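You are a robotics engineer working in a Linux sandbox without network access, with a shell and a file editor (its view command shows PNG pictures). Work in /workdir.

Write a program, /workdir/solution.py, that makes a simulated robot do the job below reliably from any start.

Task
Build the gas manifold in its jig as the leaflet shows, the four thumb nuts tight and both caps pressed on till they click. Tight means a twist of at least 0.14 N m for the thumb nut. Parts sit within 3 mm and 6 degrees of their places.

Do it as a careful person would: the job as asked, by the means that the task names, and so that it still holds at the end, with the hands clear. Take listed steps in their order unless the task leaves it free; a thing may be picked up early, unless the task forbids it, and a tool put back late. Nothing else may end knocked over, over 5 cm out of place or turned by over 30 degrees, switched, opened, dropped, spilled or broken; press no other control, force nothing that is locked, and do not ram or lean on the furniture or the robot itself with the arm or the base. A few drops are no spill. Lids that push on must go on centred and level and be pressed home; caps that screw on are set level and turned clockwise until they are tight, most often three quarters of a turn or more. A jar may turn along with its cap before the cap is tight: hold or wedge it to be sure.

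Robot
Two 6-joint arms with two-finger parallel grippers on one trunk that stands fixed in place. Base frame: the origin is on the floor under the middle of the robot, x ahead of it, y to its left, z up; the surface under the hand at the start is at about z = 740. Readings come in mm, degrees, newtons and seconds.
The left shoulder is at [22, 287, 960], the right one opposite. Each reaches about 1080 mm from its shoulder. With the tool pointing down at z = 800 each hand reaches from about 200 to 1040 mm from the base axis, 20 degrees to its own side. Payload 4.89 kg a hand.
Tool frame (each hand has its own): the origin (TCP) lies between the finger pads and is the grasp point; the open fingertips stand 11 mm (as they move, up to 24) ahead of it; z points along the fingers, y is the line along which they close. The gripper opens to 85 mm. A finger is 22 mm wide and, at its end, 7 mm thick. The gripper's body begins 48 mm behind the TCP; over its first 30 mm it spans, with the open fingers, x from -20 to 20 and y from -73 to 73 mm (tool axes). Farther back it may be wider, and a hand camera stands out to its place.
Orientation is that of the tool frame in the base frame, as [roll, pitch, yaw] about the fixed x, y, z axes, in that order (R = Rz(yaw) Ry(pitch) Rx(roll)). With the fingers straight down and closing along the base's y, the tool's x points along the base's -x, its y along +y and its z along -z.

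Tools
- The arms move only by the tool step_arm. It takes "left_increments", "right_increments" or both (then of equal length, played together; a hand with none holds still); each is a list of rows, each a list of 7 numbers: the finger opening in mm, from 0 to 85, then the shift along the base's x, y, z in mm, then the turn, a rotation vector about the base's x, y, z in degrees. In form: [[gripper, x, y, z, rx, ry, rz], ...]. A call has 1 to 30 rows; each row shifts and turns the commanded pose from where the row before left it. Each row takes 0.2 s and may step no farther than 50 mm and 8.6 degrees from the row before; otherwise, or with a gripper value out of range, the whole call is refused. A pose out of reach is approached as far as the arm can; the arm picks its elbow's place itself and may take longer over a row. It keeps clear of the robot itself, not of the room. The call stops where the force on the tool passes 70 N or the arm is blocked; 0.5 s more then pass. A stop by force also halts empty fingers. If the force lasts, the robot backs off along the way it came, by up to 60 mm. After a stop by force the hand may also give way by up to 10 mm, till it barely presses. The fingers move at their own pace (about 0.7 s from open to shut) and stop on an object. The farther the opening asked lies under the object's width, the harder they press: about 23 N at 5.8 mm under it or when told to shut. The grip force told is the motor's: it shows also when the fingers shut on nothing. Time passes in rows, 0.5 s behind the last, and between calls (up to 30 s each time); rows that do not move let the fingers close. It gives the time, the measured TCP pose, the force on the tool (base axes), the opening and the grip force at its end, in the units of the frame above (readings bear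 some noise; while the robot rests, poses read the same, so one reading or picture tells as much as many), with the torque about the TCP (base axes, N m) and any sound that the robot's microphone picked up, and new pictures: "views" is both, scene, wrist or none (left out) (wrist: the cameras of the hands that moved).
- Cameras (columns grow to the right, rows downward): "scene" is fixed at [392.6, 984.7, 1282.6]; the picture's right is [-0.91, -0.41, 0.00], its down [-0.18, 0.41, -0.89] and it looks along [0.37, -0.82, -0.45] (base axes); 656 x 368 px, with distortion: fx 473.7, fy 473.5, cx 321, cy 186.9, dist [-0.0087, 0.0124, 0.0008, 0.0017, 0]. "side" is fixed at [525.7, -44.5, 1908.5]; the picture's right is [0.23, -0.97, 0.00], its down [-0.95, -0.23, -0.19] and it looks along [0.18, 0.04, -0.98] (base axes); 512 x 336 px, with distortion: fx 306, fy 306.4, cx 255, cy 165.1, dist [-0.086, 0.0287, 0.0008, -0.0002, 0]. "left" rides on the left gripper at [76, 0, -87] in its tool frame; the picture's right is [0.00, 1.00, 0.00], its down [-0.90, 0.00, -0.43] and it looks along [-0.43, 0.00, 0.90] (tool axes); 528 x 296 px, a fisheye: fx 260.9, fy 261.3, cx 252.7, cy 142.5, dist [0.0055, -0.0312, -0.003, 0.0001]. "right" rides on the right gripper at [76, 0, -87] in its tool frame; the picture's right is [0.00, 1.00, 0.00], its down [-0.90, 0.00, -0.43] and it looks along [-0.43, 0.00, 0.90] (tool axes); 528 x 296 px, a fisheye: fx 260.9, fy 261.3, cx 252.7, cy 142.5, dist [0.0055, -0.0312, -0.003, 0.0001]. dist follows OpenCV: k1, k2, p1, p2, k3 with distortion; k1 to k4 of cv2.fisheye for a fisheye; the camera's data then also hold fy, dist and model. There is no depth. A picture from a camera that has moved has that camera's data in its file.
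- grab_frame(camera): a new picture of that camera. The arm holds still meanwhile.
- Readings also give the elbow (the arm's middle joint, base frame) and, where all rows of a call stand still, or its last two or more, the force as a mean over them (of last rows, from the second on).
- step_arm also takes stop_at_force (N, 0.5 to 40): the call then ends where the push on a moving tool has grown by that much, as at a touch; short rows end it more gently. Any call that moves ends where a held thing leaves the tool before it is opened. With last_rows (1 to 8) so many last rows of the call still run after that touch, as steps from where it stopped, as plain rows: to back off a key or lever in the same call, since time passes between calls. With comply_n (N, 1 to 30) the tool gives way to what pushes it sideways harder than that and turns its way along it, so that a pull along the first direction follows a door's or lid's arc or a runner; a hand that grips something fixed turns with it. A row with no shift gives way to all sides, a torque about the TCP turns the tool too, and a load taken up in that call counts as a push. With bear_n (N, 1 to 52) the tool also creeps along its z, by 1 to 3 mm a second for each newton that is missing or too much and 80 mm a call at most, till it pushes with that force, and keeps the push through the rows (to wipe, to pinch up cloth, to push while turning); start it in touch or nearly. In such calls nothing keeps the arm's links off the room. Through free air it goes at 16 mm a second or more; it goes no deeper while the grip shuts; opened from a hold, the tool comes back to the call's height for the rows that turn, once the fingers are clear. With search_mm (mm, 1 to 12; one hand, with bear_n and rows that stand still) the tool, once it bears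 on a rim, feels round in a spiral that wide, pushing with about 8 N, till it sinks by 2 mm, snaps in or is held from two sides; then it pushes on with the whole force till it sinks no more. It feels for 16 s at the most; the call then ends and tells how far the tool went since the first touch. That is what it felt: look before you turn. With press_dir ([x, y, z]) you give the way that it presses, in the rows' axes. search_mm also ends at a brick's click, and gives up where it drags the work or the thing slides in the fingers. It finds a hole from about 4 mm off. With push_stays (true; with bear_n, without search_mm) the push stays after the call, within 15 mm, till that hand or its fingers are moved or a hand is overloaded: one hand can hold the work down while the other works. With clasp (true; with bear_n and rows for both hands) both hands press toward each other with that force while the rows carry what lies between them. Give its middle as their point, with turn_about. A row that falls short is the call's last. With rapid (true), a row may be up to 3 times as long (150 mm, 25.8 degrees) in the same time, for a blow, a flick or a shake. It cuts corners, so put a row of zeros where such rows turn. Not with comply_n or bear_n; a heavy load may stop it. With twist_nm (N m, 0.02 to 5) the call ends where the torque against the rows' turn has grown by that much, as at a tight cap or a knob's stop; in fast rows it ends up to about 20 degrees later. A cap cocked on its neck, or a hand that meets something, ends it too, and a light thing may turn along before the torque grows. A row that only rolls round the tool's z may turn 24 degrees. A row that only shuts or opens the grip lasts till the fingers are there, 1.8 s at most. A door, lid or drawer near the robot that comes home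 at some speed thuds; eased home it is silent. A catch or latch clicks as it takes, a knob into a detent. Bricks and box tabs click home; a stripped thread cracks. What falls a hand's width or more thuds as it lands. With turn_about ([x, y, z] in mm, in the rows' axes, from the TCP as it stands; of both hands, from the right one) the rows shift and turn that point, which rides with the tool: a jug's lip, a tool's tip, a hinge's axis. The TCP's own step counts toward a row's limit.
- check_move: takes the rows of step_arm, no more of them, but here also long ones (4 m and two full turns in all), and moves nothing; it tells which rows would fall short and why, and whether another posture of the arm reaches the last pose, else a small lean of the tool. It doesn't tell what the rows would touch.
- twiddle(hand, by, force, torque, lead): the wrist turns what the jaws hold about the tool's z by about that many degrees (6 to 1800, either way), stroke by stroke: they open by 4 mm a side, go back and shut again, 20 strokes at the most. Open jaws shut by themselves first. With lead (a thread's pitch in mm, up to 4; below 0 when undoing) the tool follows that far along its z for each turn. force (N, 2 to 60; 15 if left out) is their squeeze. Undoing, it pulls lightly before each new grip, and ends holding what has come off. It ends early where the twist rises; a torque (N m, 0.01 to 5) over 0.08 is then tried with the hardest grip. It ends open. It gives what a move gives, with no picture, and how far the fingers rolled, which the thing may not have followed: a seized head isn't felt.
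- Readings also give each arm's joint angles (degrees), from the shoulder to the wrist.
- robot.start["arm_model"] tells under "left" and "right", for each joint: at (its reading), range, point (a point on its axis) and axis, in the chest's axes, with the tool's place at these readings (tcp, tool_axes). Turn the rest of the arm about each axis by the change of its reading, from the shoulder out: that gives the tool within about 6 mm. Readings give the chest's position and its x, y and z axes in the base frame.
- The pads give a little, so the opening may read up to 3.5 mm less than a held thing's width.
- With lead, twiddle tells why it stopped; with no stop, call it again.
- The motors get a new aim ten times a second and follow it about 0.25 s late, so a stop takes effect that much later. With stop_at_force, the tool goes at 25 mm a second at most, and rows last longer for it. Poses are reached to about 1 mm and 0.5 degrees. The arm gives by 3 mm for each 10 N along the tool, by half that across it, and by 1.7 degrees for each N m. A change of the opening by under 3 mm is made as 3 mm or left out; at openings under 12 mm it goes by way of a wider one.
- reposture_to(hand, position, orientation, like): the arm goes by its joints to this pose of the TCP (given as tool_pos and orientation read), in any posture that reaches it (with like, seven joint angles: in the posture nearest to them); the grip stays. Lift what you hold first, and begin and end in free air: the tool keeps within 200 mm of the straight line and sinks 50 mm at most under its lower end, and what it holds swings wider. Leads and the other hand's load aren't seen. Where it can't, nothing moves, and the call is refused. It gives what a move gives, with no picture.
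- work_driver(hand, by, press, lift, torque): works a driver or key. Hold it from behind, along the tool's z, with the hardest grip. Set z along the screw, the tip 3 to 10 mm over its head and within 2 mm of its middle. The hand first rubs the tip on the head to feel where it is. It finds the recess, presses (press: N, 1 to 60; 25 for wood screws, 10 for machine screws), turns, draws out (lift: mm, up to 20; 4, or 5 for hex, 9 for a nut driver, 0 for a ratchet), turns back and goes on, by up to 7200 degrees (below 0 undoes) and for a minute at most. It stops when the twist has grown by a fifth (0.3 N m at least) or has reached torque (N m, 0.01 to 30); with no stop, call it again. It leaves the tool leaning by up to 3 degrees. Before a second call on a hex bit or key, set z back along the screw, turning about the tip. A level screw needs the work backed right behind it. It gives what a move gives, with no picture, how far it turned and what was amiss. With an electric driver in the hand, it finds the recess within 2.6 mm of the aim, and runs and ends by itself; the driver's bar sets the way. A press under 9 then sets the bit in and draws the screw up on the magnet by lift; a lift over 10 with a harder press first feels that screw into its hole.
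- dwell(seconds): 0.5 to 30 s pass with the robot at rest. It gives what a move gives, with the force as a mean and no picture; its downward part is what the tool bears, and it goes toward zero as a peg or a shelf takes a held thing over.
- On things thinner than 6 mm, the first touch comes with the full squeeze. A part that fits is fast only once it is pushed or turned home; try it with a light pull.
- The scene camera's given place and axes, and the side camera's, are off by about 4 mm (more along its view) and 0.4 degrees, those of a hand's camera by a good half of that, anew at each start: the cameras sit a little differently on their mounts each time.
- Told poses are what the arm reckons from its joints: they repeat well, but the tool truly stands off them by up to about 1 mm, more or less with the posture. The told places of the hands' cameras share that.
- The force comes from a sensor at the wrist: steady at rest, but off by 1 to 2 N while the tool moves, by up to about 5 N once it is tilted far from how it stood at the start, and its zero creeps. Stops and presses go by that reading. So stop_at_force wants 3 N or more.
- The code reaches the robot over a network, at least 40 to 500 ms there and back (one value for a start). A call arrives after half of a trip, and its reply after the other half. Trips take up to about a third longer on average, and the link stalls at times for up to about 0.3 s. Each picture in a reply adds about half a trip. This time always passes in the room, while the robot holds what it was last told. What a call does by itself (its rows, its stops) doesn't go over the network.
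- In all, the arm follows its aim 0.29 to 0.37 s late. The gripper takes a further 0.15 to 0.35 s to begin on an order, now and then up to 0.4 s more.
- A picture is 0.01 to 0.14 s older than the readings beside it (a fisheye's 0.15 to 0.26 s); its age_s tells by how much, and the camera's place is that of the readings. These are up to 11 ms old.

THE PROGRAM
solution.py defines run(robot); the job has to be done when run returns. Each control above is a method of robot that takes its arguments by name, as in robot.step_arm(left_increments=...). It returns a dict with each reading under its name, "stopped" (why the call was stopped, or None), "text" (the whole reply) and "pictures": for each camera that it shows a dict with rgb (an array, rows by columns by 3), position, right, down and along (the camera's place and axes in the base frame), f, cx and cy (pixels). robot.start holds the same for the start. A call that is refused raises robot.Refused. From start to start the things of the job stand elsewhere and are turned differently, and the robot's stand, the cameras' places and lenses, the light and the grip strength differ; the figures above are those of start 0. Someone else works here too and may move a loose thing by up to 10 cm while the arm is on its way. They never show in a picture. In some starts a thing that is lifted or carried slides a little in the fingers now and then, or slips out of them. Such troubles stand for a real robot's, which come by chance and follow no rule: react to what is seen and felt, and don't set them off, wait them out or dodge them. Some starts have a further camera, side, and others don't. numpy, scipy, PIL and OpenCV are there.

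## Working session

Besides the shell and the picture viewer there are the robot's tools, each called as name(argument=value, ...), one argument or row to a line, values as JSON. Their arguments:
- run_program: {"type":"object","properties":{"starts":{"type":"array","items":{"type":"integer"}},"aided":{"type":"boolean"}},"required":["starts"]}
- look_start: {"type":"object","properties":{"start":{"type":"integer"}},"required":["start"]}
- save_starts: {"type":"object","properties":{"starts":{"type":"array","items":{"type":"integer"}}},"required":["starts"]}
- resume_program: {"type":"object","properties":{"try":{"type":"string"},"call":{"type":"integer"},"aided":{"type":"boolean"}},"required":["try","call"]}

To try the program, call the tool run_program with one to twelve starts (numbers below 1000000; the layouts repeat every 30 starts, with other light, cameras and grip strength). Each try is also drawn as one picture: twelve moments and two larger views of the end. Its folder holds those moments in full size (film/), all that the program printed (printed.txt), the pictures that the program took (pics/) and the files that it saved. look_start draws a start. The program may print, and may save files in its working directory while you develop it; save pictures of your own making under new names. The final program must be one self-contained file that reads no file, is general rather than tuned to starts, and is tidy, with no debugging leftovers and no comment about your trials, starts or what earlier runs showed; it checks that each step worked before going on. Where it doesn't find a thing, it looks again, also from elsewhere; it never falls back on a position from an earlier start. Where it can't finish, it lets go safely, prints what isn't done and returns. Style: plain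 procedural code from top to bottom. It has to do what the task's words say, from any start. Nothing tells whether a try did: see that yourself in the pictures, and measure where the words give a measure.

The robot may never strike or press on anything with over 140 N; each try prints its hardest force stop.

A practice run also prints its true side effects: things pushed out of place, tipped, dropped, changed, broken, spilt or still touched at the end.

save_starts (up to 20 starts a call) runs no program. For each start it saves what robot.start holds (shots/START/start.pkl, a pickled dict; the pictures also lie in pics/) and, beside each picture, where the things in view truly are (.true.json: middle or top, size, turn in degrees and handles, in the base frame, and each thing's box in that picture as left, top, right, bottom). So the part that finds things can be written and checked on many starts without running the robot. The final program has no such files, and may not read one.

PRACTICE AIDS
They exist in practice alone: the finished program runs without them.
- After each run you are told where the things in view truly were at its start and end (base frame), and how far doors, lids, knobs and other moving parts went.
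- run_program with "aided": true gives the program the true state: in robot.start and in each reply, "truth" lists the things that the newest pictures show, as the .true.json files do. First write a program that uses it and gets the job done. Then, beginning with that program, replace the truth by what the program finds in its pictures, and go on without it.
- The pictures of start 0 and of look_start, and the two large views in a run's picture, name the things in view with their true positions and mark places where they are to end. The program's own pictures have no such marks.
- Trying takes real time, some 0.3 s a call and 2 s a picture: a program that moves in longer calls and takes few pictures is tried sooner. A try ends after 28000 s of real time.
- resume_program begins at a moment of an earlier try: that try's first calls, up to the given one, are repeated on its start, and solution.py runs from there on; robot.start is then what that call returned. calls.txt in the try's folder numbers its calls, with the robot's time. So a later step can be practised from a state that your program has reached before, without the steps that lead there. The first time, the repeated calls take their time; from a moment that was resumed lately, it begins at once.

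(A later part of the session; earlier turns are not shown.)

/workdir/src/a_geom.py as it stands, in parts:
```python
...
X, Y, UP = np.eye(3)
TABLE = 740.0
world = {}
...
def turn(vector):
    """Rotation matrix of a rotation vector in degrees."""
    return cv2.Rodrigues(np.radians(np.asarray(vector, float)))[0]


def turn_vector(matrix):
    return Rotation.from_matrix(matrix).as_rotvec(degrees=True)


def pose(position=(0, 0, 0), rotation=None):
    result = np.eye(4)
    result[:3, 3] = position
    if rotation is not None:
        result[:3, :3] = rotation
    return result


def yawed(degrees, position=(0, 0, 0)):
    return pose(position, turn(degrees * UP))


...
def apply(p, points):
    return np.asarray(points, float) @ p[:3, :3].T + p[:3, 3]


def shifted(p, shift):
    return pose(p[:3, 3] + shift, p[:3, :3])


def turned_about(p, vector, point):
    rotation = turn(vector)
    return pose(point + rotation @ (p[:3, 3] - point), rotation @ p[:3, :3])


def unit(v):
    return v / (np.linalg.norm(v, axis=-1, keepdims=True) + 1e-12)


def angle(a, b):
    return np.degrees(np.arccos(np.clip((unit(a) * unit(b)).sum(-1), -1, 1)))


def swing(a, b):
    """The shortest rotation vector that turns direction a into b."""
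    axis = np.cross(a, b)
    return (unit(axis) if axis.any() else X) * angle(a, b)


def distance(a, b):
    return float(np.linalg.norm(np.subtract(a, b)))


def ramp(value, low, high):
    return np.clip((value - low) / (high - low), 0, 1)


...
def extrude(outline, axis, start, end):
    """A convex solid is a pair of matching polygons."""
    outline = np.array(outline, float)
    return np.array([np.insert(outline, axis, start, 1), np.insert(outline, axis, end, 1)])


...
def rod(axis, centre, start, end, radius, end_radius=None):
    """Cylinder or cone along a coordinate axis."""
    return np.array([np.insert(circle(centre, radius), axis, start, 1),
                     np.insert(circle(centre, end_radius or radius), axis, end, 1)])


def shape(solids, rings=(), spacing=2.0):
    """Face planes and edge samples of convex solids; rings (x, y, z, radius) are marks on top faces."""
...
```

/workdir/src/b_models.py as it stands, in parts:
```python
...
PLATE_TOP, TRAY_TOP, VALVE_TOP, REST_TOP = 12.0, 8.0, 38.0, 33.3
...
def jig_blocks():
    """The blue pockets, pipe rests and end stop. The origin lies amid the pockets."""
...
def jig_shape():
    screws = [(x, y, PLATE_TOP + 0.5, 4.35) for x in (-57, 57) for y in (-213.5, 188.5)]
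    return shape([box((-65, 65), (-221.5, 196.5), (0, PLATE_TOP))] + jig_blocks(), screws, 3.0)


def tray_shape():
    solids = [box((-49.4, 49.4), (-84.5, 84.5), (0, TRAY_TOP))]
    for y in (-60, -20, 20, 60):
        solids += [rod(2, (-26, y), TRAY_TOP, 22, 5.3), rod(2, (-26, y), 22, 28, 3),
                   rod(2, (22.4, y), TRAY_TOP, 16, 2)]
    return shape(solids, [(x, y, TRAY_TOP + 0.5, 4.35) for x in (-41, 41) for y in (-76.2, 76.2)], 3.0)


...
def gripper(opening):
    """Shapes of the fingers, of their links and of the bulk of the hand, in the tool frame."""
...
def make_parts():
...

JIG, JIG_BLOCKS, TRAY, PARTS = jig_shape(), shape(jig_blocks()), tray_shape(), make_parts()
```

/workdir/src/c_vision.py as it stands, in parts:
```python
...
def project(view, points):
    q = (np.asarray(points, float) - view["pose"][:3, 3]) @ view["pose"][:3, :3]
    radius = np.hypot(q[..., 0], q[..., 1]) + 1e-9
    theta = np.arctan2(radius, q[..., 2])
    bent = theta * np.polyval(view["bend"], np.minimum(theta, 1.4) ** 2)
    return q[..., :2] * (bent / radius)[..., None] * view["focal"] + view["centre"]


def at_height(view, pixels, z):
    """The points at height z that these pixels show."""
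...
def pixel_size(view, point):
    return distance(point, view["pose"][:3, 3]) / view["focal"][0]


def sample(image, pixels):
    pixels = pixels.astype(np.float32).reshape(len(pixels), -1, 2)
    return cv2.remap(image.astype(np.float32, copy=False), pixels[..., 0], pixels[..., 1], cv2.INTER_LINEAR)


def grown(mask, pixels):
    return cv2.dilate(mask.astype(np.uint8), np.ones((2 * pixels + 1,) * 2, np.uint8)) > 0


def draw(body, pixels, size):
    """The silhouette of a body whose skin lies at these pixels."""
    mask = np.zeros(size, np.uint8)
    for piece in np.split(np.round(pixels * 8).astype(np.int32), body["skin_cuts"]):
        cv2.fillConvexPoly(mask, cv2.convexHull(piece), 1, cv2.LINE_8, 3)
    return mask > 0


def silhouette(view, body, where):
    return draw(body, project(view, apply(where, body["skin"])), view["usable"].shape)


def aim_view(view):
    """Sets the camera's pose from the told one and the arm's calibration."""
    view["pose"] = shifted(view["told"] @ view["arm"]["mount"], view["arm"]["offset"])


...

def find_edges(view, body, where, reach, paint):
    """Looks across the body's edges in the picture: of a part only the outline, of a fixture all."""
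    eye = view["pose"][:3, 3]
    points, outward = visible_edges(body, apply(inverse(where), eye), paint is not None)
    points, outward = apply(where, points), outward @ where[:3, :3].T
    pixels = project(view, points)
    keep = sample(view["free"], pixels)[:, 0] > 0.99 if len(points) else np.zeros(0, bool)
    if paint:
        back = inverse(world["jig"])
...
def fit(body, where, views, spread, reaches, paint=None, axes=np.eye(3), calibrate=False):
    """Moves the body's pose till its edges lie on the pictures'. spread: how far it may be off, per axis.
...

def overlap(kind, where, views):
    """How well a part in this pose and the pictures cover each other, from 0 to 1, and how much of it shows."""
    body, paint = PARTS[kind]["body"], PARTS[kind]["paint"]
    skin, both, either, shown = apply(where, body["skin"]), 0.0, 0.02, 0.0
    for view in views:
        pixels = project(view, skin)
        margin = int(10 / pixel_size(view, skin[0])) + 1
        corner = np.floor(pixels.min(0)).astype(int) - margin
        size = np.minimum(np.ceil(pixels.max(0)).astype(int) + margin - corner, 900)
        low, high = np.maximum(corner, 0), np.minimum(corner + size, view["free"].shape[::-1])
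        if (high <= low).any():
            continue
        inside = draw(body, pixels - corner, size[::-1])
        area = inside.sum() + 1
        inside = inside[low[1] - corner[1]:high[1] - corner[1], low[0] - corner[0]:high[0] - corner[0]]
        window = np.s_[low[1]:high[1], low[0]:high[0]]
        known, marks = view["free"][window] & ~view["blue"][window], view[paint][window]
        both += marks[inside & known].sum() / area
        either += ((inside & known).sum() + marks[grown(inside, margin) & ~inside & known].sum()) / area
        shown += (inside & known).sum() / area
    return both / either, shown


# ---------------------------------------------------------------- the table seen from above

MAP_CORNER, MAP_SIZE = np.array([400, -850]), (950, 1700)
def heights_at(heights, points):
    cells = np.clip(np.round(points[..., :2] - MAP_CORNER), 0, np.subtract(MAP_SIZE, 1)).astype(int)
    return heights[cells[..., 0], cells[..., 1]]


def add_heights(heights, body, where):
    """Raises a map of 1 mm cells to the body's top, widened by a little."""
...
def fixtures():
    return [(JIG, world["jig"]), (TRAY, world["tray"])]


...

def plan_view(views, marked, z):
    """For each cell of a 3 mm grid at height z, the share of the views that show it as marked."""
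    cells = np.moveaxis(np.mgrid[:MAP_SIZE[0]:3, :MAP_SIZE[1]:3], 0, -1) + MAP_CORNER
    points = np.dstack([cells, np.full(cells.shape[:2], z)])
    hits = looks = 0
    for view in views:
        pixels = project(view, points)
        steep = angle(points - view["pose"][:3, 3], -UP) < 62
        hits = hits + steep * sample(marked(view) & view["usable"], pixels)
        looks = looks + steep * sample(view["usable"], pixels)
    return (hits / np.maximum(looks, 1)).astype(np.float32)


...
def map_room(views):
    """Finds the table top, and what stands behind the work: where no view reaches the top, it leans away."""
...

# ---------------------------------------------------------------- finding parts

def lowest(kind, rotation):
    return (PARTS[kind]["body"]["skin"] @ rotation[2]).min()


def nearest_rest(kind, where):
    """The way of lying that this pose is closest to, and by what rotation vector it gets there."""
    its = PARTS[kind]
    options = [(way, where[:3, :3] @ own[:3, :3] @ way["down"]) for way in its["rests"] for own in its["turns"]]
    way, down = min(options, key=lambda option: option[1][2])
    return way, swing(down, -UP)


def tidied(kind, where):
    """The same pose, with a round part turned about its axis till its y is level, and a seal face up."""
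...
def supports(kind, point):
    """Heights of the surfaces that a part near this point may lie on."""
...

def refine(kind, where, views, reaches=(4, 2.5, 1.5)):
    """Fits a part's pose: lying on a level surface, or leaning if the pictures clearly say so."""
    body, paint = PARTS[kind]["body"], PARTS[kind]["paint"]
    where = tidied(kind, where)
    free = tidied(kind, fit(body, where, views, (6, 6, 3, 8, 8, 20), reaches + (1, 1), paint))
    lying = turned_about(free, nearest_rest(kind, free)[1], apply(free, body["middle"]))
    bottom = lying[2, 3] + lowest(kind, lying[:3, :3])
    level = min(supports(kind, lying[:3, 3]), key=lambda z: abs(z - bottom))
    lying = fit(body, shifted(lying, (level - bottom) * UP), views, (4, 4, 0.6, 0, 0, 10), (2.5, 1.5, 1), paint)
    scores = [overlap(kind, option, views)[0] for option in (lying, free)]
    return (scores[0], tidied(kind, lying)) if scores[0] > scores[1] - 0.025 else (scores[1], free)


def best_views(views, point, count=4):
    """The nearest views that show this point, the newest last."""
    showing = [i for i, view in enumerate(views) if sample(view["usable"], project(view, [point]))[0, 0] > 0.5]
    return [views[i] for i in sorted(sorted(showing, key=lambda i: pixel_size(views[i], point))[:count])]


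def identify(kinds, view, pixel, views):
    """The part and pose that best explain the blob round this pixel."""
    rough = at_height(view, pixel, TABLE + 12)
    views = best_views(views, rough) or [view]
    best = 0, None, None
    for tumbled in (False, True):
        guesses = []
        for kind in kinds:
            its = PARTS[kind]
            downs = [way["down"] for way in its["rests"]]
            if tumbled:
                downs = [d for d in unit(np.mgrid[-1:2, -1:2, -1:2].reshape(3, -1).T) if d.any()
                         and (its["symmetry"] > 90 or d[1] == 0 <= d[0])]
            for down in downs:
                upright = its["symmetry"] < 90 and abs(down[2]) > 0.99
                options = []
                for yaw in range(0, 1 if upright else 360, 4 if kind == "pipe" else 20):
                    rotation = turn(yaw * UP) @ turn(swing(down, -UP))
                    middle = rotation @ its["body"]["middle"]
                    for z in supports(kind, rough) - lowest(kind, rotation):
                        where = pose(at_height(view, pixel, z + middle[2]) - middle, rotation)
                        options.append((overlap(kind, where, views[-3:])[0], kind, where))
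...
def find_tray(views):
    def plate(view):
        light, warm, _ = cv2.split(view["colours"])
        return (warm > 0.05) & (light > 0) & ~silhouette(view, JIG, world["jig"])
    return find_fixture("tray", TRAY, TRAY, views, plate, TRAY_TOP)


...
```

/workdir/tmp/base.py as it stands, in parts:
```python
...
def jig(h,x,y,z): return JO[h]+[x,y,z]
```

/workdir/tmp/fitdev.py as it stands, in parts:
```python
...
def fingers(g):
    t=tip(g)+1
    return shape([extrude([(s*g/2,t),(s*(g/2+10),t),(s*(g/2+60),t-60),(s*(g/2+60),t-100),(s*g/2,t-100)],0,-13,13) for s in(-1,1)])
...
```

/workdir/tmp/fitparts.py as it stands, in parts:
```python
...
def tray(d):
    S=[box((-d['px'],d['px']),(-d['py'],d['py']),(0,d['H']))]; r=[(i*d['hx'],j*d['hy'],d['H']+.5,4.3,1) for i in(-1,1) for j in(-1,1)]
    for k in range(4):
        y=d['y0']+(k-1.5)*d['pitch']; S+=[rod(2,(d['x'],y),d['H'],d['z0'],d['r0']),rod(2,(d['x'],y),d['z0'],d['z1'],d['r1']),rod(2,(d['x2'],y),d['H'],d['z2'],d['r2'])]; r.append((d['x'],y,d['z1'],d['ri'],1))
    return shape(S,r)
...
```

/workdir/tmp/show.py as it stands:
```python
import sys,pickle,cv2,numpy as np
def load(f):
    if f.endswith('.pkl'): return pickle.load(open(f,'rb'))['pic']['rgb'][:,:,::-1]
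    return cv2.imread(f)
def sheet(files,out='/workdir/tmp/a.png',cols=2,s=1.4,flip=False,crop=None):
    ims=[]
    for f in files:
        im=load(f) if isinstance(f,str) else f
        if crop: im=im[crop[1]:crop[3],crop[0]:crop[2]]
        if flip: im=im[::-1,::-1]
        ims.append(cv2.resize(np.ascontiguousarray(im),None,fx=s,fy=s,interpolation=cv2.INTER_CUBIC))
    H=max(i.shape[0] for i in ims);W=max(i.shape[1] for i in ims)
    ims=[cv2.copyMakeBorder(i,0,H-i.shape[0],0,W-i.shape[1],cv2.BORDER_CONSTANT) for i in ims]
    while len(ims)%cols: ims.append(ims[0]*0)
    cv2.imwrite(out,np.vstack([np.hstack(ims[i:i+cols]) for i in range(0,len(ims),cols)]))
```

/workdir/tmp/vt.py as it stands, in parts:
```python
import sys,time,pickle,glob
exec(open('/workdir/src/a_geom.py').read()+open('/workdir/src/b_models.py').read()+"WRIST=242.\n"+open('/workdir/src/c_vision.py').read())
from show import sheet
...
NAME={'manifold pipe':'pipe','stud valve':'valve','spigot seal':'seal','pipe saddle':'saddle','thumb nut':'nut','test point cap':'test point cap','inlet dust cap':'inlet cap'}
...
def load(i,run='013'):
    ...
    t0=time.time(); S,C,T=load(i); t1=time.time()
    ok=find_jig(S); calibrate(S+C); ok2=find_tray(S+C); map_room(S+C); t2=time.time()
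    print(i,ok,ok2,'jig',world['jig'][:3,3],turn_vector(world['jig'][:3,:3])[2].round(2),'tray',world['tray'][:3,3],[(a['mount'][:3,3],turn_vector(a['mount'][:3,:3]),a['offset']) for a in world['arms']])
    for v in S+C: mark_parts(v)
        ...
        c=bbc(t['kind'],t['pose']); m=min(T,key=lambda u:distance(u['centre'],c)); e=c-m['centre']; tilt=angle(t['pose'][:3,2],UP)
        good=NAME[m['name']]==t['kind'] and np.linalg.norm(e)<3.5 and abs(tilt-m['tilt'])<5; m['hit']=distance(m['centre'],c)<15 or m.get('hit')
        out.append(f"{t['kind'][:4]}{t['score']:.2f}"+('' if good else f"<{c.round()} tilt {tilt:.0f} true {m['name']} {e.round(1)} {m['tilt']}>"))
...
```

```bash
cd /workdir && python - <<'E'
import re
s=open('src/c_vision.py').read()
def rep(a,b,new):
    global s
    i=s.index(a); j=s.index(b,i) if b else len(s)
    s=s[:i]+new+s[j:]
rep('def aim_view','def find_edges','''def crop(image, corner, size):
    """A window of the image, with zeros where it reaches past the edge."""
    shift = np.float32([[1, 0, -corner[0]], [0, 1, -corner[1]]])
    return cv2.warpAffine(image, shift, (int(size[0]), int(size[1])), flags=cv2.INTER_NEAREST)


def aim_view(view):
    """Sets the camera's pose from the told one and the arm's calibration, and leaves out the fingers."""
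    arm = view["arm"]
    view["pose"] = shifted(view["told"] @ arm["mount"], arm["offset"])
    view["tool"] = shifted(view["told_tool"], arm["offset"])
    hand = silhouette(view, gripper(round(view["opening"]))["in_view"], view["tool"])
    view["usable"] = view["free"] = view["lens"] & ~grown(hand, 4)


def make_view(arm, picture):
    """A picture with its lightness, warmth and redness measured against the table top."""
    left, _, right = np.linalg.svd(np.array([picture[axis] for axis in ("right", "down", "along")]).T)
    rgb = cv2.GaussianBlur(picture["rgb"].astype(np.float32), (0, 0), 0.6)
    pixels = np.stack(np.meshgrid(np.arange(rgb.shape[1]), np.arange(rgb.shape[0])), -1)
    view = {"arm": arm, "told": pose(picture["position"], left @ right), "opening": arm["opening"],
            "told_tool": shifted(arm["tool"], -arm["offset"]), "bend": np.r_[picture["dist"][::-1], 1],
            "focal": np.array([picture["f"], picture["fy"]]), "centre": np.array([picture["cx"], picture["cy"]])}
    view["lens"] = np.pad(np.linalg.norm(pixels[2:-2, 2:-2] - view["centre"], axis=2) < 0.99 * picture["f"], 2)
    aim_view(view)
    r, g, b = cv2.split(np.log(rgb + 12))
    colours = np.dstack([(r + g + b) / 3, (r + g) / 2 - b, r - g])
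    ground = at_height(view, pixels[::2, ::2], TABLE)
    near = view["usable"][::2, ::2] & (np.abs(ground[..., 0] - 830) < 230) & (np.abs(ground[..., 1]) < 620)
    seen = colours[::2, ::2][near & (colours[::2, ::2, 0] > 4.3)]
    if arm["table"] is None:
        arm["table"] = np.percentile(seen, (50, 30, 50), axis=0).diagonal()
    for _ in range(4):
        alike = seen[np.abs(seen[:, 1] - arm["table"][1]) < 0.04]
        if len(alike) > 1500:
            arm["table"] = np.median(alike, 0)
    view["colours"] = (colours - arm["table"]).astype(np.float32)
    view["blue"] = view["colours"][..., 1] < -0.3
    view["bare"] = (np.abs(view["colours"]) < (0.5, 0.04, 0.04)).all(2)
    view["glare"] = rgb[..., 0] > 243
    return view


def painted(strength, least):
    """1 where a colour has over half the strength of the patch that it belongs to, else 0."""
    return ramp(strength / np.maximum(cv2.dilate(strength, np.ones((5, 5), np.uint8)), least), 0.35, 0.65)


def mark_parts(view):
    """Adds maps of where the picture shows parts, by their paint, and leaves out all but the table."""
    light, warm, red = cv2.split(view["colours"])
    pixels = np.stack(np.meshgrid(np.arange(light.shape[1]), np.arange(light.shape[0])), -1)
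    view["usable"] &= heights_at(world["top"], at_height(view, pixels, TABLE))
    view["usable"] &= ~grown(silhouette(view, LEAFLET, world["leaflet"]), 5)
    over, glare = warm.copy(), view["glare"]
    for body, where in ((JIG, world["jig"]), (TRAY, world["tray"])):
        plate = grown(silhouette(view, body, where), 2)
        white = warm[plate & view["usable"] & (np.abs(warm - 0.08) < 0.12)]
        over -= cv2.blur(plate.astype(np.float32), (3, 3)) * (np.median(white) if len(white) > 200 else 0.12)
        glare = glare & ~grown(plate, 2)
    dark = painted(np.minimum(-light, 1.6), 1.6) * (warm > -0.12)
    view["red"] = painted(1 - np.exp(-red), 0.35) * (warm < 1.6 * red)
    view["green"] = painted(1 - np.exp(red), 0.35) * ramp(warm, -0.25, -0.1)
    view["yellow"] = painted(1 - np.exp(-warm), 0.6) * grown((warm > 0.9) & (light > -1), 3)
    view["brass"] = view["black"] = np.max([painted(np.minimum(over, 0.5), 0.13), dark, glare], 0)
    view["seeds"] = {"brass": (over > 0.12) & (np.abs(red) < 0.25) & (light > -0.9), "black": dark > 0.5}
    mask_things([view], [])


def mask_things(views, things, paint=None):
    """Leaves out of the views what these things cover, as far as it could be taken for this paint."""
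    for view in views:
        covered = np.zeros_like(view["usable"])
        for thing in things:
            its = PARTS[thing["kind"]]
            if paint in ("brass", "black", None, its["paint"]):
                covered |= silhouette(view, its["body"], thing["pose"])
        view["free"] = view["usable"] & ~grown(covered, 3)
        view["known"] = (view["free"] & ~view["blue"]).astype(np.float32)


''')
s=s.replace('view["usable"].shape)','view["lens"].shape)')
rep('def overlap','# ---------------------------------------------------------------- the table','''def cover(kind, where, view, play):
    """Lays a part's silhouette on the picture's marks, up to play mm off its place.

    Gives the shared, the joint and the visible area as shares of the silhouette, and the level shift.
    """
    body, centre = PARTS[kind]["body"], apply(where, PARTS[kind]["body"]["middle"])
    pixels, scale = project(view, apply(where, body["skin"])), pixel_size(view, centre)
    ring, play = int(7 / scale) + 2, int(round(play / scale))
    corner = np.floor(pixels.min(0)).astype(int) - ring
    size = np.minimum(np.ceil(pixels.max(0)).astype(int) + ring - corner, 900)
    inside = draw(body, pixels - corner, size[::-1]).astype(np.float32)
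    known, marks = (crop(view[name], corner - play, size + 2 * play) for name in ("known", PARTS[kind]["paint"]))
    marks *= known
    gain = cv2.matchTemplate(2 * marks - known, inside, cv2.TM_CCORR)
    gain -= 0.01 * np.hypot(*(np.indices(gain.shape) - play))
    row, column = np.unravel_index(gain.argmax(), gain.shape)
    known, marks = (image[row:row + size[1], column:column + size[0]] for image in (known, marks))
    areas = np.array([(marks * inside).sum(), (known * inside + marks * (grown(inside, ring) - inside)).sum(),
                      (known * inside).sum()]) / (inside.sum() + 1)
    return areas, at_height(view, project(view, centre) + (column - play, row - play), centre[2]) - centre


def overlap(kind, where, views):
    """How well a part in this pose and the pictures cover each other, from 0 to 1, and how much of it shows."""
    both, either, shown = sum(cover(kind, where, view, 1.5)[0] for view in views)
    return both / (either + 0.05), shown


''')
s=s.replace('''    return [(JIG, world["jig"]), (TRAY, world["tray"])]''','''    return [(body, world[name]) for name, body in (("jig", JIG), ("leaflet", LEAFLET), ("tray", TRAY)) if name in world]''')
rep('def plan_view','# ---------------------------------------------------------------- finding parts','''def plan_view(views, marks, z):
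    """The mean of the views' marks on a 3 mm grid at height z."""
    cells = np.moveaxis(np.mgrid[:MAP_SIZE[0]:3, :MAP_SIZE[1]:3], 0, -1) + MAP_CORNER
    points = np.dstack([cells, np.full(cells.shape[:2], z)])
    hits = looks = 0
    for view, marked in zip(views, marks):
        pixels = project(view, points)
        steep = angle(points - view["pose"][:3, 3], -UP) < 62
        hits = hits + steep * sample(marked * view["free"], pixels)
        looks = looks + steep * sample(view["free"], pixels)
    return (hits / np.maximum(looks, 1)).astype(np.float32)


def match_plan(plan, body, yaws):
    """Where the body's footprint lies in a plan view, and how well it matches."""
    best = -1, None
    for yaw in yaws:
        footprint = draw(body, apply(yawed(yaw), body["skin"])[:, 1::-1] / 3 + 120, (240, 240))
        rows, columns = np.nonzero(grown(footprint, 6))
        window = np.s_[rows.min():rows.max() + 1, columns.min():columns.max() + 1]
        ring = grown(footprint, 6) & ~footprint
        template = (footprint / footprint.sum() - ring / ring.sum())[window].astype(np.float32)
        scores = cv2.matchTemplate(plan, template, cv2.TM_CCORR)
        cell = np.unravel_index(scores.argmax(), scores.shape) - np.array([rows.min(), columns.min()]) + 120
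        if scores.max() > best[0]:
            best = scores.max(), yawed(yaw, (*(MAP_CORNER + 3 * cell), TABLE))
    return best


def find_fixture(name, body, footprint, views, plan):
    score, where = match_plan(plan, footprint, range(-40, 41, 2))
    if score > 0.3:
        world[name] = fit(body, where, views, (8, 8, 0.5, 0, 0, 4), (8, 6, 4, 3))
    return score > 0.3


def find_jig(views):
    return find_fixture("jig", JIG, JIG_BLOCKS, views, plan_view(views, [v["blue"] for v in views], TABLE + 19))


def calibrate(views):
    """Fits each camera's place on its hand, and shifts each arm's readings so that both agree on the jig."""
    start = world["jig"]
    for arm in world["arms"]:
        own = [view for view in views if view["arm"] is arm]
        seen = fit(JIG, start, own, (4, 4, 3, 0.1, 0.1, 1), (5, 4, 3, 2, 1.2, 0.8, 0.8), calibrate=True)
        if arm is world["arms"][0]:
            world["jig"] = pose((*seen[:2, 3], TABLE), turn(turn_vector(seen[:3, :3]) * UP))
        arm["offset"] = world["jig"][:3, 3] - seen[:3, 3]
        for view in own:
            aim_view(view)


def map_table(views):
    """Finds the table top, and on it the leaflet's stand and the tray."""
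    bare = plan_view(views, [view["bare"] for view in views], TABLE)
    top = np.zeros(MAP_SIZE, np.uint8)
    cv2.fillConvexPoly(top, cv2.convexHull(cv2.findNonZero((~grown(bare < 0.6, 5)).astype(np.uint8))) * 3, 1)
    world["top"] = grown(top, 6)
    bright = plan_view(views, [ramp(view["colours"][..., 0], -0.05, 0.15) for view in views], TABLE + TRAY_TOP)
    for name, body, plan in (("leaflet", LEAFLET, bare < 0.15), ("tray", TRAY, bright), (None, None, None)):
        world["fixed"] = np.full(MAP_SIZE, TABLE, np.float32)
        for known, where in fixtures():
            add_heights(world["fixed"], known, where)
        vacant = (world["top"] & ~grown(world["fixed"] > TABLE, 6))[::3, ::3]
        if name and not find_fixture(name, body, body, views, (plan * vacant).astype(np.float32)):
            return False
    return True


''')
rep('def refine',None,'''def refine(kind, where, views, reaches=(4, 2.5, 1.5)):
    """Fits a part's pose: lying on a level surface, or leaning if the pictures clearly say so."""
    body, paint = PARTS[kind]["body"], PARTS[kind]["paint"]
    where = tidied(kind, where)
    free = tidied(kind, fit(body, where, views, (6, 6, 3, 8, 8, 20), reaches + (1,), paint))
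    way, righting = nearest_rest(kind, free)
    lying = turned_about(free, righting, apply(free, body["middle"]))
    bottom = lying[2, 3] + lowest(kind, lying[:3, :3])
    level = min(supports(kind, lying[:3, 3]), key=lambda z: abs(z - bottom))
    lying = fit(body, shifted(lying, (level - bottom) * UP), views, (4, 4, 0.3, 0, 0, 10), (3, 1.5, 1), paint)
    scores = [overlap(kind, option, views)[0] - 0.015 * way["rank"] for option in (lying, free)]
    return (scores[0], tidied(kind, lying)) if scores[0] > scores[1] - 0.04 else (scores[1] - 0.04, free)


def best_views(views, point, count=3):
    """The nearest views by one arm that show this point, the newest last."""
    def cost(view):
        around = project(view, point + 12 * np.r_[np.eye(3), -np.eye(3)])
        return pixel_size(view, point) / (sample(view["usable"], around).mean() ** 2 + 1e-6)
    costs = [cost(view) for view in views]
    arm = views[np.argmin(costs)]["arm"]
    order = [i for i in np.argsort(costs) if views[i]["arm"] is arm and costs[i] <= 2.5 * min(costs)]
    return [views[i] for i in sorted(order[:count])]


def guesses_at(kind, point, views, tumbled):
    """The likeliest poses of a part about this point, for each way that it may lie."""
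    its, guesses = PARTS[kind], []
    downs = [way["down"] for way in its["rests"]]
    if tumbled:
        downs = [d for d in unit(np.mgrid[-1:2, -1:2, -1:2].reshape(3, -1).T)
                 if d.any() and (its["symmetry"] > 90 or d[1] == 0 <= d[0])]
    view = best_views(views, point, 1)[0]
    for down in downs:
        options = []
        for yaw in range(0, its["symmetry"] if abs(down[2]) > 0.99 else 360, 15):
            rotation = turn(yaw * UP) @ turn(swing(down, -UP))
            middle = rotation @ its["body"]["middle"]
            for z in supports(kind, point) - lowest(kind, rotation):
                where = pose(at_height(view, project(view, point), z + middle[2]) - middle, rotation)
                (both, either, _), shift = cover(kind, where, view, 0.5 * its["body"]["radius"])
                options.append((both / (either + 0.05), shifted(where, shift)))
        options.sort(key=lambda option: -option[0])
        guesses += [(overlap(kind, where, views)[0], kind, where) for _, where in options[:4]]
    return guesses


def best_fit(guesses, views, reaches):
    score, where, kind = max(((*refine(kind, where, views, reaches), kind) for _, kind, where in guesses),
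                             key=lambda result: result[0])
    return {"score": score, "kind": kind, "pose": where, "views": views, "seat": None}


def identify(kinds, point, views):
    """The part and pose that best explain the marks round this point."""
    views, guesses = best_views(views, point), []
    for tumbled in (False, True):
        guesses += [guess for kind in kinds for guess in guesses_at(kind, point, views, tumbled)]
        guesses.sort(key=lambda guess: -guess[0])
        thing = best_fit([guess for guess in guesses[:6] if guess[0] >= guesses[0][0] - 0.15], views, (5, 3, 1.5))
        if not 0.4 < thing["score"] < 0.65:
            break
    return thing


def identify_pipe(views):
    """The pipe is the one long dark line; its fittings tell which way round it lies."""
    its = PARTS["pipe"]
    plan = plan_view(views, [view["seeds"]["black"] for view in views], TABLE + 15)
    tube = shape([rod(1, (0, 0), -188, 188, 8)], spacing=50.0)
    _, line = match_plan(plan, tube, range(0, 180, 2))
    guesses = []
    for way in its["rests"]:
        for yaw in (0, 180):
            rotation = line[:3, :3] @ turn(yaw * UP) @ turn(swing(way["down"], -UP))
            origin = (line[:3, 3] - rotation @ (0, -8, 15)) * (1, 1, 0) + (TABLE - lowest("pipe", rotation)) * UP
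            guesses.append((0, "pipe", pose(origin, rotation)))
    return best_fit(guesses, best_views(views, line[:3, 3], 5), (20, 12, 6, 3, 2))


def blobs(view, paint):
    """Middles of the patches of this paint that no known thing explains, each with how far off it is."""
    marks = (view[paint] > 0.5) & view["free"]
    seeds = view["seeds"].get(paint, marks) & marks
    count, labels, stats, middles = cv2.connectedComponentsWithStats(marks.astype(np.uint8))
    strong = np.bincount(labels[seeds], minlength=count)
    cut = np.bincount(labels[grown(~view["free"], 1)], minlength=count) > 0
    for i in np.flatnonzero(strong > 5):
        point = at_height(view, middles[i], TABLE + 12)
        scale = pixel_size(view, point)
        if strong[i] * scale ** 2 > (70 if paint == "brass" else 40) and scale < 2.1:
            yield scale * (1 + cut[i]), point


def find_things(views):
    """Adds the parts that these views show and that are not known yet."""
    things = world["things"]
    if not any(thing["kind"] == "pipe" for thing in things):
        mask_things(views, things)
        things += [thing for thing in [identify_pipe(views)] if thing["score"] > 0.5]
    for paint in ("red", "green", "yellow", "brass"):
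        kinds = [kind for kind, its in PARTS.items() if its["paint"] == paint]
        mask_things(views, things, paint)
        tried = []
        for _, point, view in sorted([(*blob, view) for view in views for blob in blobs(view, paint)],
                                     key=lambda patch: patch[0]):
            if sum(distance(point, other) < 15 for other in tried) > 1 or \\
                    not any(distance(point, other) < 4 for _, other in blobs(view, paint)):
                continue
            tried.append(point)
            thing = identify(kinds, point, views)
            if thing["score"] > 0.55:
                things.append(thing)
                mask_things(views, things, paint)
''')
open('src/c_vision.py','w').write(s)
s=open('src/b_models.py').read()
s=s.replace('''JIG, JIG_BLOCKS, TRAY, PARTS = jig_shape(), shape(jig_blocks()), tray_shape(), make_parts()''','''JIG, JIG_BLOCKS, TRAY, PARTS = jig_shape(), shape(jig_blocks()), tray_shape(), make_parts()
LEAFLET = shape([extrude([(0, 0), (190, 0), (150, 260)], 1, -210, 210)], spacing=8.0)''')
open('src/b_models.py','w').write(s)
s=open('tmp/vt.py').read()
s=s.replace("ok2=find_tray(S+C); map_room(S+C);","ok2=map_table(S+C);")
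s=s.replace("""'tray',world['tray'][:3,3],[(a['mount'][:3,3],turn_vector(a['mount'][:3,:3]),a['offset']) for a in world['arms']])""","""'tray',(world['tray']-world['jig'])[:3,3],'leaf',world['leaflet'][:2,3],turn_vector(world['leaflet'][:3,:3])[2].round(),*[a['offset'] for a in world['arms']])""")
s=s.replace("""        good=NAME[m['name']]==t['kind'] and np.linalg.norm(e)<3.5 and abs(tilt-m['tilt'])<5;""","""        good=NAME[m['name']]==t['kind'] and np.linalg.norm(e)<4.5 and abs(tilt-m['tilt'])<5 or (np.linalg.norm(e)>40 and t['score']>.7 and round(tilt) in (0,78) and t['kind']!='pipe');""")
open('tmp/vt.py','w').write(s)
E
cd tmp && (OMP_NUM_THREADS=1 python vt.py 0 1 6 9 10 11 > o1.txt 2>&1 &  OMP_NUM_THREADS=1 python vt.py 13 18 20 24 26 28 > o2.txt 2>&1; wait); cat o1.txt o2.txt
```

```text
0 True True jig [804.1  111.81 740.  ] -0.04 tray [  36.22 -337.     -0.79] leaf [1055.7   196.72] -3.0 [ 0.    0.   -0.93] [-3.26  0.75 -0.93]
   19 pipe0.75 seal0.78 seal0.77 seal0.76 seal0.76 test0.83 inle0.92 sadd0.82 nut0.78 valv0.81 valv0.81 sadd0.79 valv0.80 sadd0.80<[ 943. -193.  752.] tilt 0 true pipe saddle [-4.8  0.7 -0.4] 0> valv0.81 nut0.80 sadd0.85 nut0.80<[ 963. -262.  749.] tilt 78 true thumb nut [-4.2  2.   0.3] 77> nut0.83<[1014.  -24.  749.] tilt 78 true thumb nut [-5.2 -0.   0. ] 77>
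   missed [] t 0.5 3.4 8.3
1 True True jig [854.87  61.79 740.  ] -0.11 tray [  34.9  -336.31   -1.02] leaf [1082.4   31.1] -4.0 [ 0.    0.   -0.98] [-1.03 -0.66 -0.7 ]
   19 pipe0.72 seal0.81 seal0.80 seal0.80 seal0.79 test0.75 inle0.87 valv0.79 nut0.86 sadd0.86 sadd0.86 valv0.82 nut0.84 sadd0.87 valv0.84 sadd0.80 nut0.81 valv0.86 nut0.83
   missed [] t 0.5 3.5 8.8
6 True True jig [804.62  62.1  740.  ] -0.08 tray [  35.2  -336.33   -0.34] leaf [1071.01   16.46] 5.0 [ 0.   0.  -0.4] [-0.81  1.45 -0.43]
   19 pipe0.63 seal0.77 seal0.78 seal0.77 seal0.76 test0.77 sadd0.65 sadd0.79 sadd0.76<[688. 228. 752.] tilt 136 true stud valve [15.8 80.  -7.8] 0> nut0.83 nut0.87 valv0.85 valv0.84 sadd0.62 nut0.85 sadd0.67 valv0.83 nut0.80<[ 917. -416.  741.] tilt 70 true thumb nut [ 3.5 -0.3 -8.1] 77> valv0.81
   missed [] t 0.4 3.2 15.5
9 True True jig [804.39 162.73 740.  ] -0.09 tray [  34.08 -336.75   -0.04] leaf [1040.78   92.03] 2.0 [ 0.    0.   -0.53] [-0.78  2.38  0.09]
   19 pipe0.76 seal0.78 seal0.79 seal0.76 seal0.76 test0.74 inle0.92 sadd0.83 valv0.82 sadd0.83 valv0.83 nut0.83 valv0.85 nut0.80 sadd0.82 sadd0.81 valv0.81 nut0.84 nut0.78
   missed [] t 0.4 3.0 9.0
10 True True jig [854.61 111.67 740.  ] -0.05 tray [  34.22 -337.29   -0.27] leaf [1091.43  197.7 ] 1.0 [ 0.    0.   -0.34] [-1.57  0.14  0.32]
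   19 pipe0.68 seal0.78 seal0.79 seal0.79 seal0.79 test0.70<[989. 372. 747.] tilt 17 true test point cap [-0.6 -1.3 -0.6] 0> inle0.91 nut0.88 valv0.85 valv0.85 sadd0.87 nut0.87 sadd0.84 sadd0.83 sadd0.86 nut0.83 valv0.84 valv0.75 nut0.80
   missed [] t 0.4 4.2 8.0
11 True True jig [804.66  11.72 740.  ] -0.1 tray [  34.51 -337.17    0.25] leaf [1022.68 -134.93] 2.0 [ 0.    0.   -0.39] [-1.32  1.41 -0.37]
   19 pipe0.72 seal0.77 seal0.80 seal0.78 seal0.78 test0.79 inle0.88 nut0.75 nut0.86 sadd0.84 valv0.82 sadd0.85 valv0.84 nut0.71 valv0.82 nut0.83 sadd0.84 valv0.80 sadd0.82
   missed [] t 0.4 3.9 10.7
13 True True jig [804.97 112.04 740.  ] -0.14 tray [  35.83 -336.87   -0.53] leaf [1039.93   80.15] -5.0 [0.   0.   0.39] [ 0.   -2.18 -0.72]
   19 pipe0.75 seal0.78 seal0.77 seal0.76 seal0.76 test0.73<[1074.  348.  747.] tilt 90 true stud valve [227.5 -28.9 -12.6] 0> inle0.86 sadd0.86 sadd0.88 sadd0.87 valv0.83<[847. 376. 761.] tilt 13 true stud valve [-0.  -1.4  0.8] 0> nut0.83 valv0.85 sadd0.88 nut0.86 valv0.80 nut0.79 nut0.79<[ 752. -362.  743.] tilt 77 true thumb nut [ 2.4 -1.5 -6.1] 77> valv0.84
   missed [] t 0.5 3.5 8.2
18 True True jig [805.28  11.86 740.  ] -0.1 tray [  34.66 -336.92    0.13] leaf [1017.12   66.32] 7.0 [ 0.    0.   -0.74] [ 0.09 -1.19 -0.05]
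   19 pipe0.73 seal0.78 seal0.80 seal0.78 seal0.79 test0.79 inle0.91 nut0.86 nut0.86<[ 721. -197.  749.] tilt 78 true thumb nut [ 0.8  0.  -1.7] 90> sadd0.87 valv0.83 valv0.82 nut0.87 nut0.84 sadd0.87 sadd0.86 valv0.78 valv0.80 sadd0.78
   missed [] t 0.5 3.5 8.8
20 True True jig [804.43 162.38 740.  ] -0.09 tray [  34.48 -336.65   -0.38] leaf [1065.89  113.71] -5.0 [ 0.    0.   -0.75] [-1.06  1.14 -0.82]
   19 pipe0.70 seal0.80 seal0.79 seal0.78 seal0.80 test0.75 inle0.90 sadd0.88 nut0.85 sadd0.87 sadd0.84 valv0.86 valv0.84 nut0.82 valv0.79 sadd0.86 nut0.83 nut0.84 valv0.75
   missed [] t 0.4 3.1 9.1
24 True True jig [805.04 163.56 740.  ] -0.13 tray [  34.77 -337.02   -0.37] leaf [1033.32  212.86] 7.0 [ 0.   0.  -0.4] [ 1.27  1.49 -0.77]
   19 pipe0.67 seal0.77 seal0.78 seal0.77 seal0.77 test0.79 inle0.88 sadd0.87 nut0.79<[ 784. -111.  749.] tilt 78 true thumb nut [ 1.7 -0.5 -3.9] 96> sadd0.88 valv0.85 nut0.85 valv0.84 valv0.81 nut0.84 valv0.82 sadd0.87 sadd0.82 nut0.78
   missed [] t 0.4 3.2 8.8
26 True True jig [854.46  61.91 740.  ] -0.07 tray [  34.62 -337.33   -0.58] leaf [1059.54  135.12] 2.0 [ 0.   0.  -0.4] [-1.8   0.24 -0.22]
   19 pipe0.77 seal0.72 seal0.74 seal0.72 seal0.75 test0.72 inle0.90 nut0.88 valv0.87 sadd0.88 nut0.82 sadd0.84 sadd0.83 nut0.73<[ 918. -320.  749.] tilt 78 true thumb nut [ 1.8 -2.7 -7.9] 78> valv0.79 nut0.86 sadd0.81 valv0.80 valv0.86
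   missed [] t 0.4 3.6 9.3
28 True True jig [804.18 212.51 740.  ] -0.22 tray [  34.26 -337.4    -0.31] leaf [1014.92  179.59] -4.0 [ 0.  0. -1.] [-0.63  1.8  -0.19]
   19 pipe0.71 seal0.77 seal0.79 seal0.78 seal0.77 test0.74 inle0.83<[1056.  517.  753.] tilt 90 true stud valve [-14.4  57.7  -7. ] 0> nut0.84 sadd0.84 nut0.86 nut0.86 sadd0.86 valv0.84 sadd0.86 valv0.84 nut0.82 valv0.82 sadd0.80 valv0.77
   missed [] t 0.4 3.1 9.1
```

```bash
cd /workdir/tmp && cat > cv.py <<'E'
from vt import *
S,C,T=load(0)
find_jig(S); calibrate(S+C); map_table(S+C)
for a in world['arms']: print(a['mount'][:3,3],turn_vector(a['mount'][:3,:3]),a['offset'])
for v in S+C: mark_parts(v)
for v in S+C:
    w=fit(JIG,world['jig'],[v],(3,3,3,0,0,0.5),(3,2,1,1)); print(v['arm']['name'],v['tool'][:3,3].round(),(w-world['jig'])[:3,3])
sheet([paint(v,[]) for v in C[5:]+[S[10]]],'a.png',2,.85)
E
python cv.py
```

```text
[1.78 1.09 1.18] [-0.11  0.22 -0.18] [ 0.    0.   -0.93]
[1.41 0.72 0.17] [0.26 0.32 0.14] [-3.26  0.75 -0.93]
left [690. 140. 979.] [-0.76  0.36  0.09]
left [690. 350. 979.] [-1.12 -0.16  0.19]
left [690. 560. 979.] [-1.53  0.85 -1.18]
left [849. 560. 979.] [ 0.07 -0.52 -0.78]
left [850. 350. 979.] [-0.3  -0.17  0.58]
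left [850. 141. 979.] [-0.26 -1.15  0.47]
right [688. -69. 980.] [-0.62 -0.4   0.51]
right [ 688. -249.  979.] [-1.11  0.39  0.17]
right [ 687. -429.  979.] [-0.21 -1.15  0.83]
right [ 848. -429.  980.] [ 0.28 -1.32  1.1 ]
right [ 848. -249.  979.] [-0.69  1.23  2.54]
right [848. -70. 980.] [ 0.49 -0.52  0.18]
left [773. 217. 880.] [0.09 0.24 0.45]
left [774. 216. 880.] [ 0.08 -0.15  0.07]
left [773. 217. 880.] [ 0.05 -0.17 -0.12]
left [773. 217. 880.] [-0.12  0.03 -0.01]
left [773. 217. 880.] [0.02 0.12 0.09]
right [770. -43. 880.] [-3.15 -0.24 -1.89]
right [770. -44. 880.] [ 0.55 -0.19  1.91]
right [770. -44. 880.] [ 0.03 -0.02 -1.29]
right [770. -44. 880.] [ 0.03 -0.03 -0.03]
right [770. -44. 880.] [ 0.3  -0.62  0.3 ]
```

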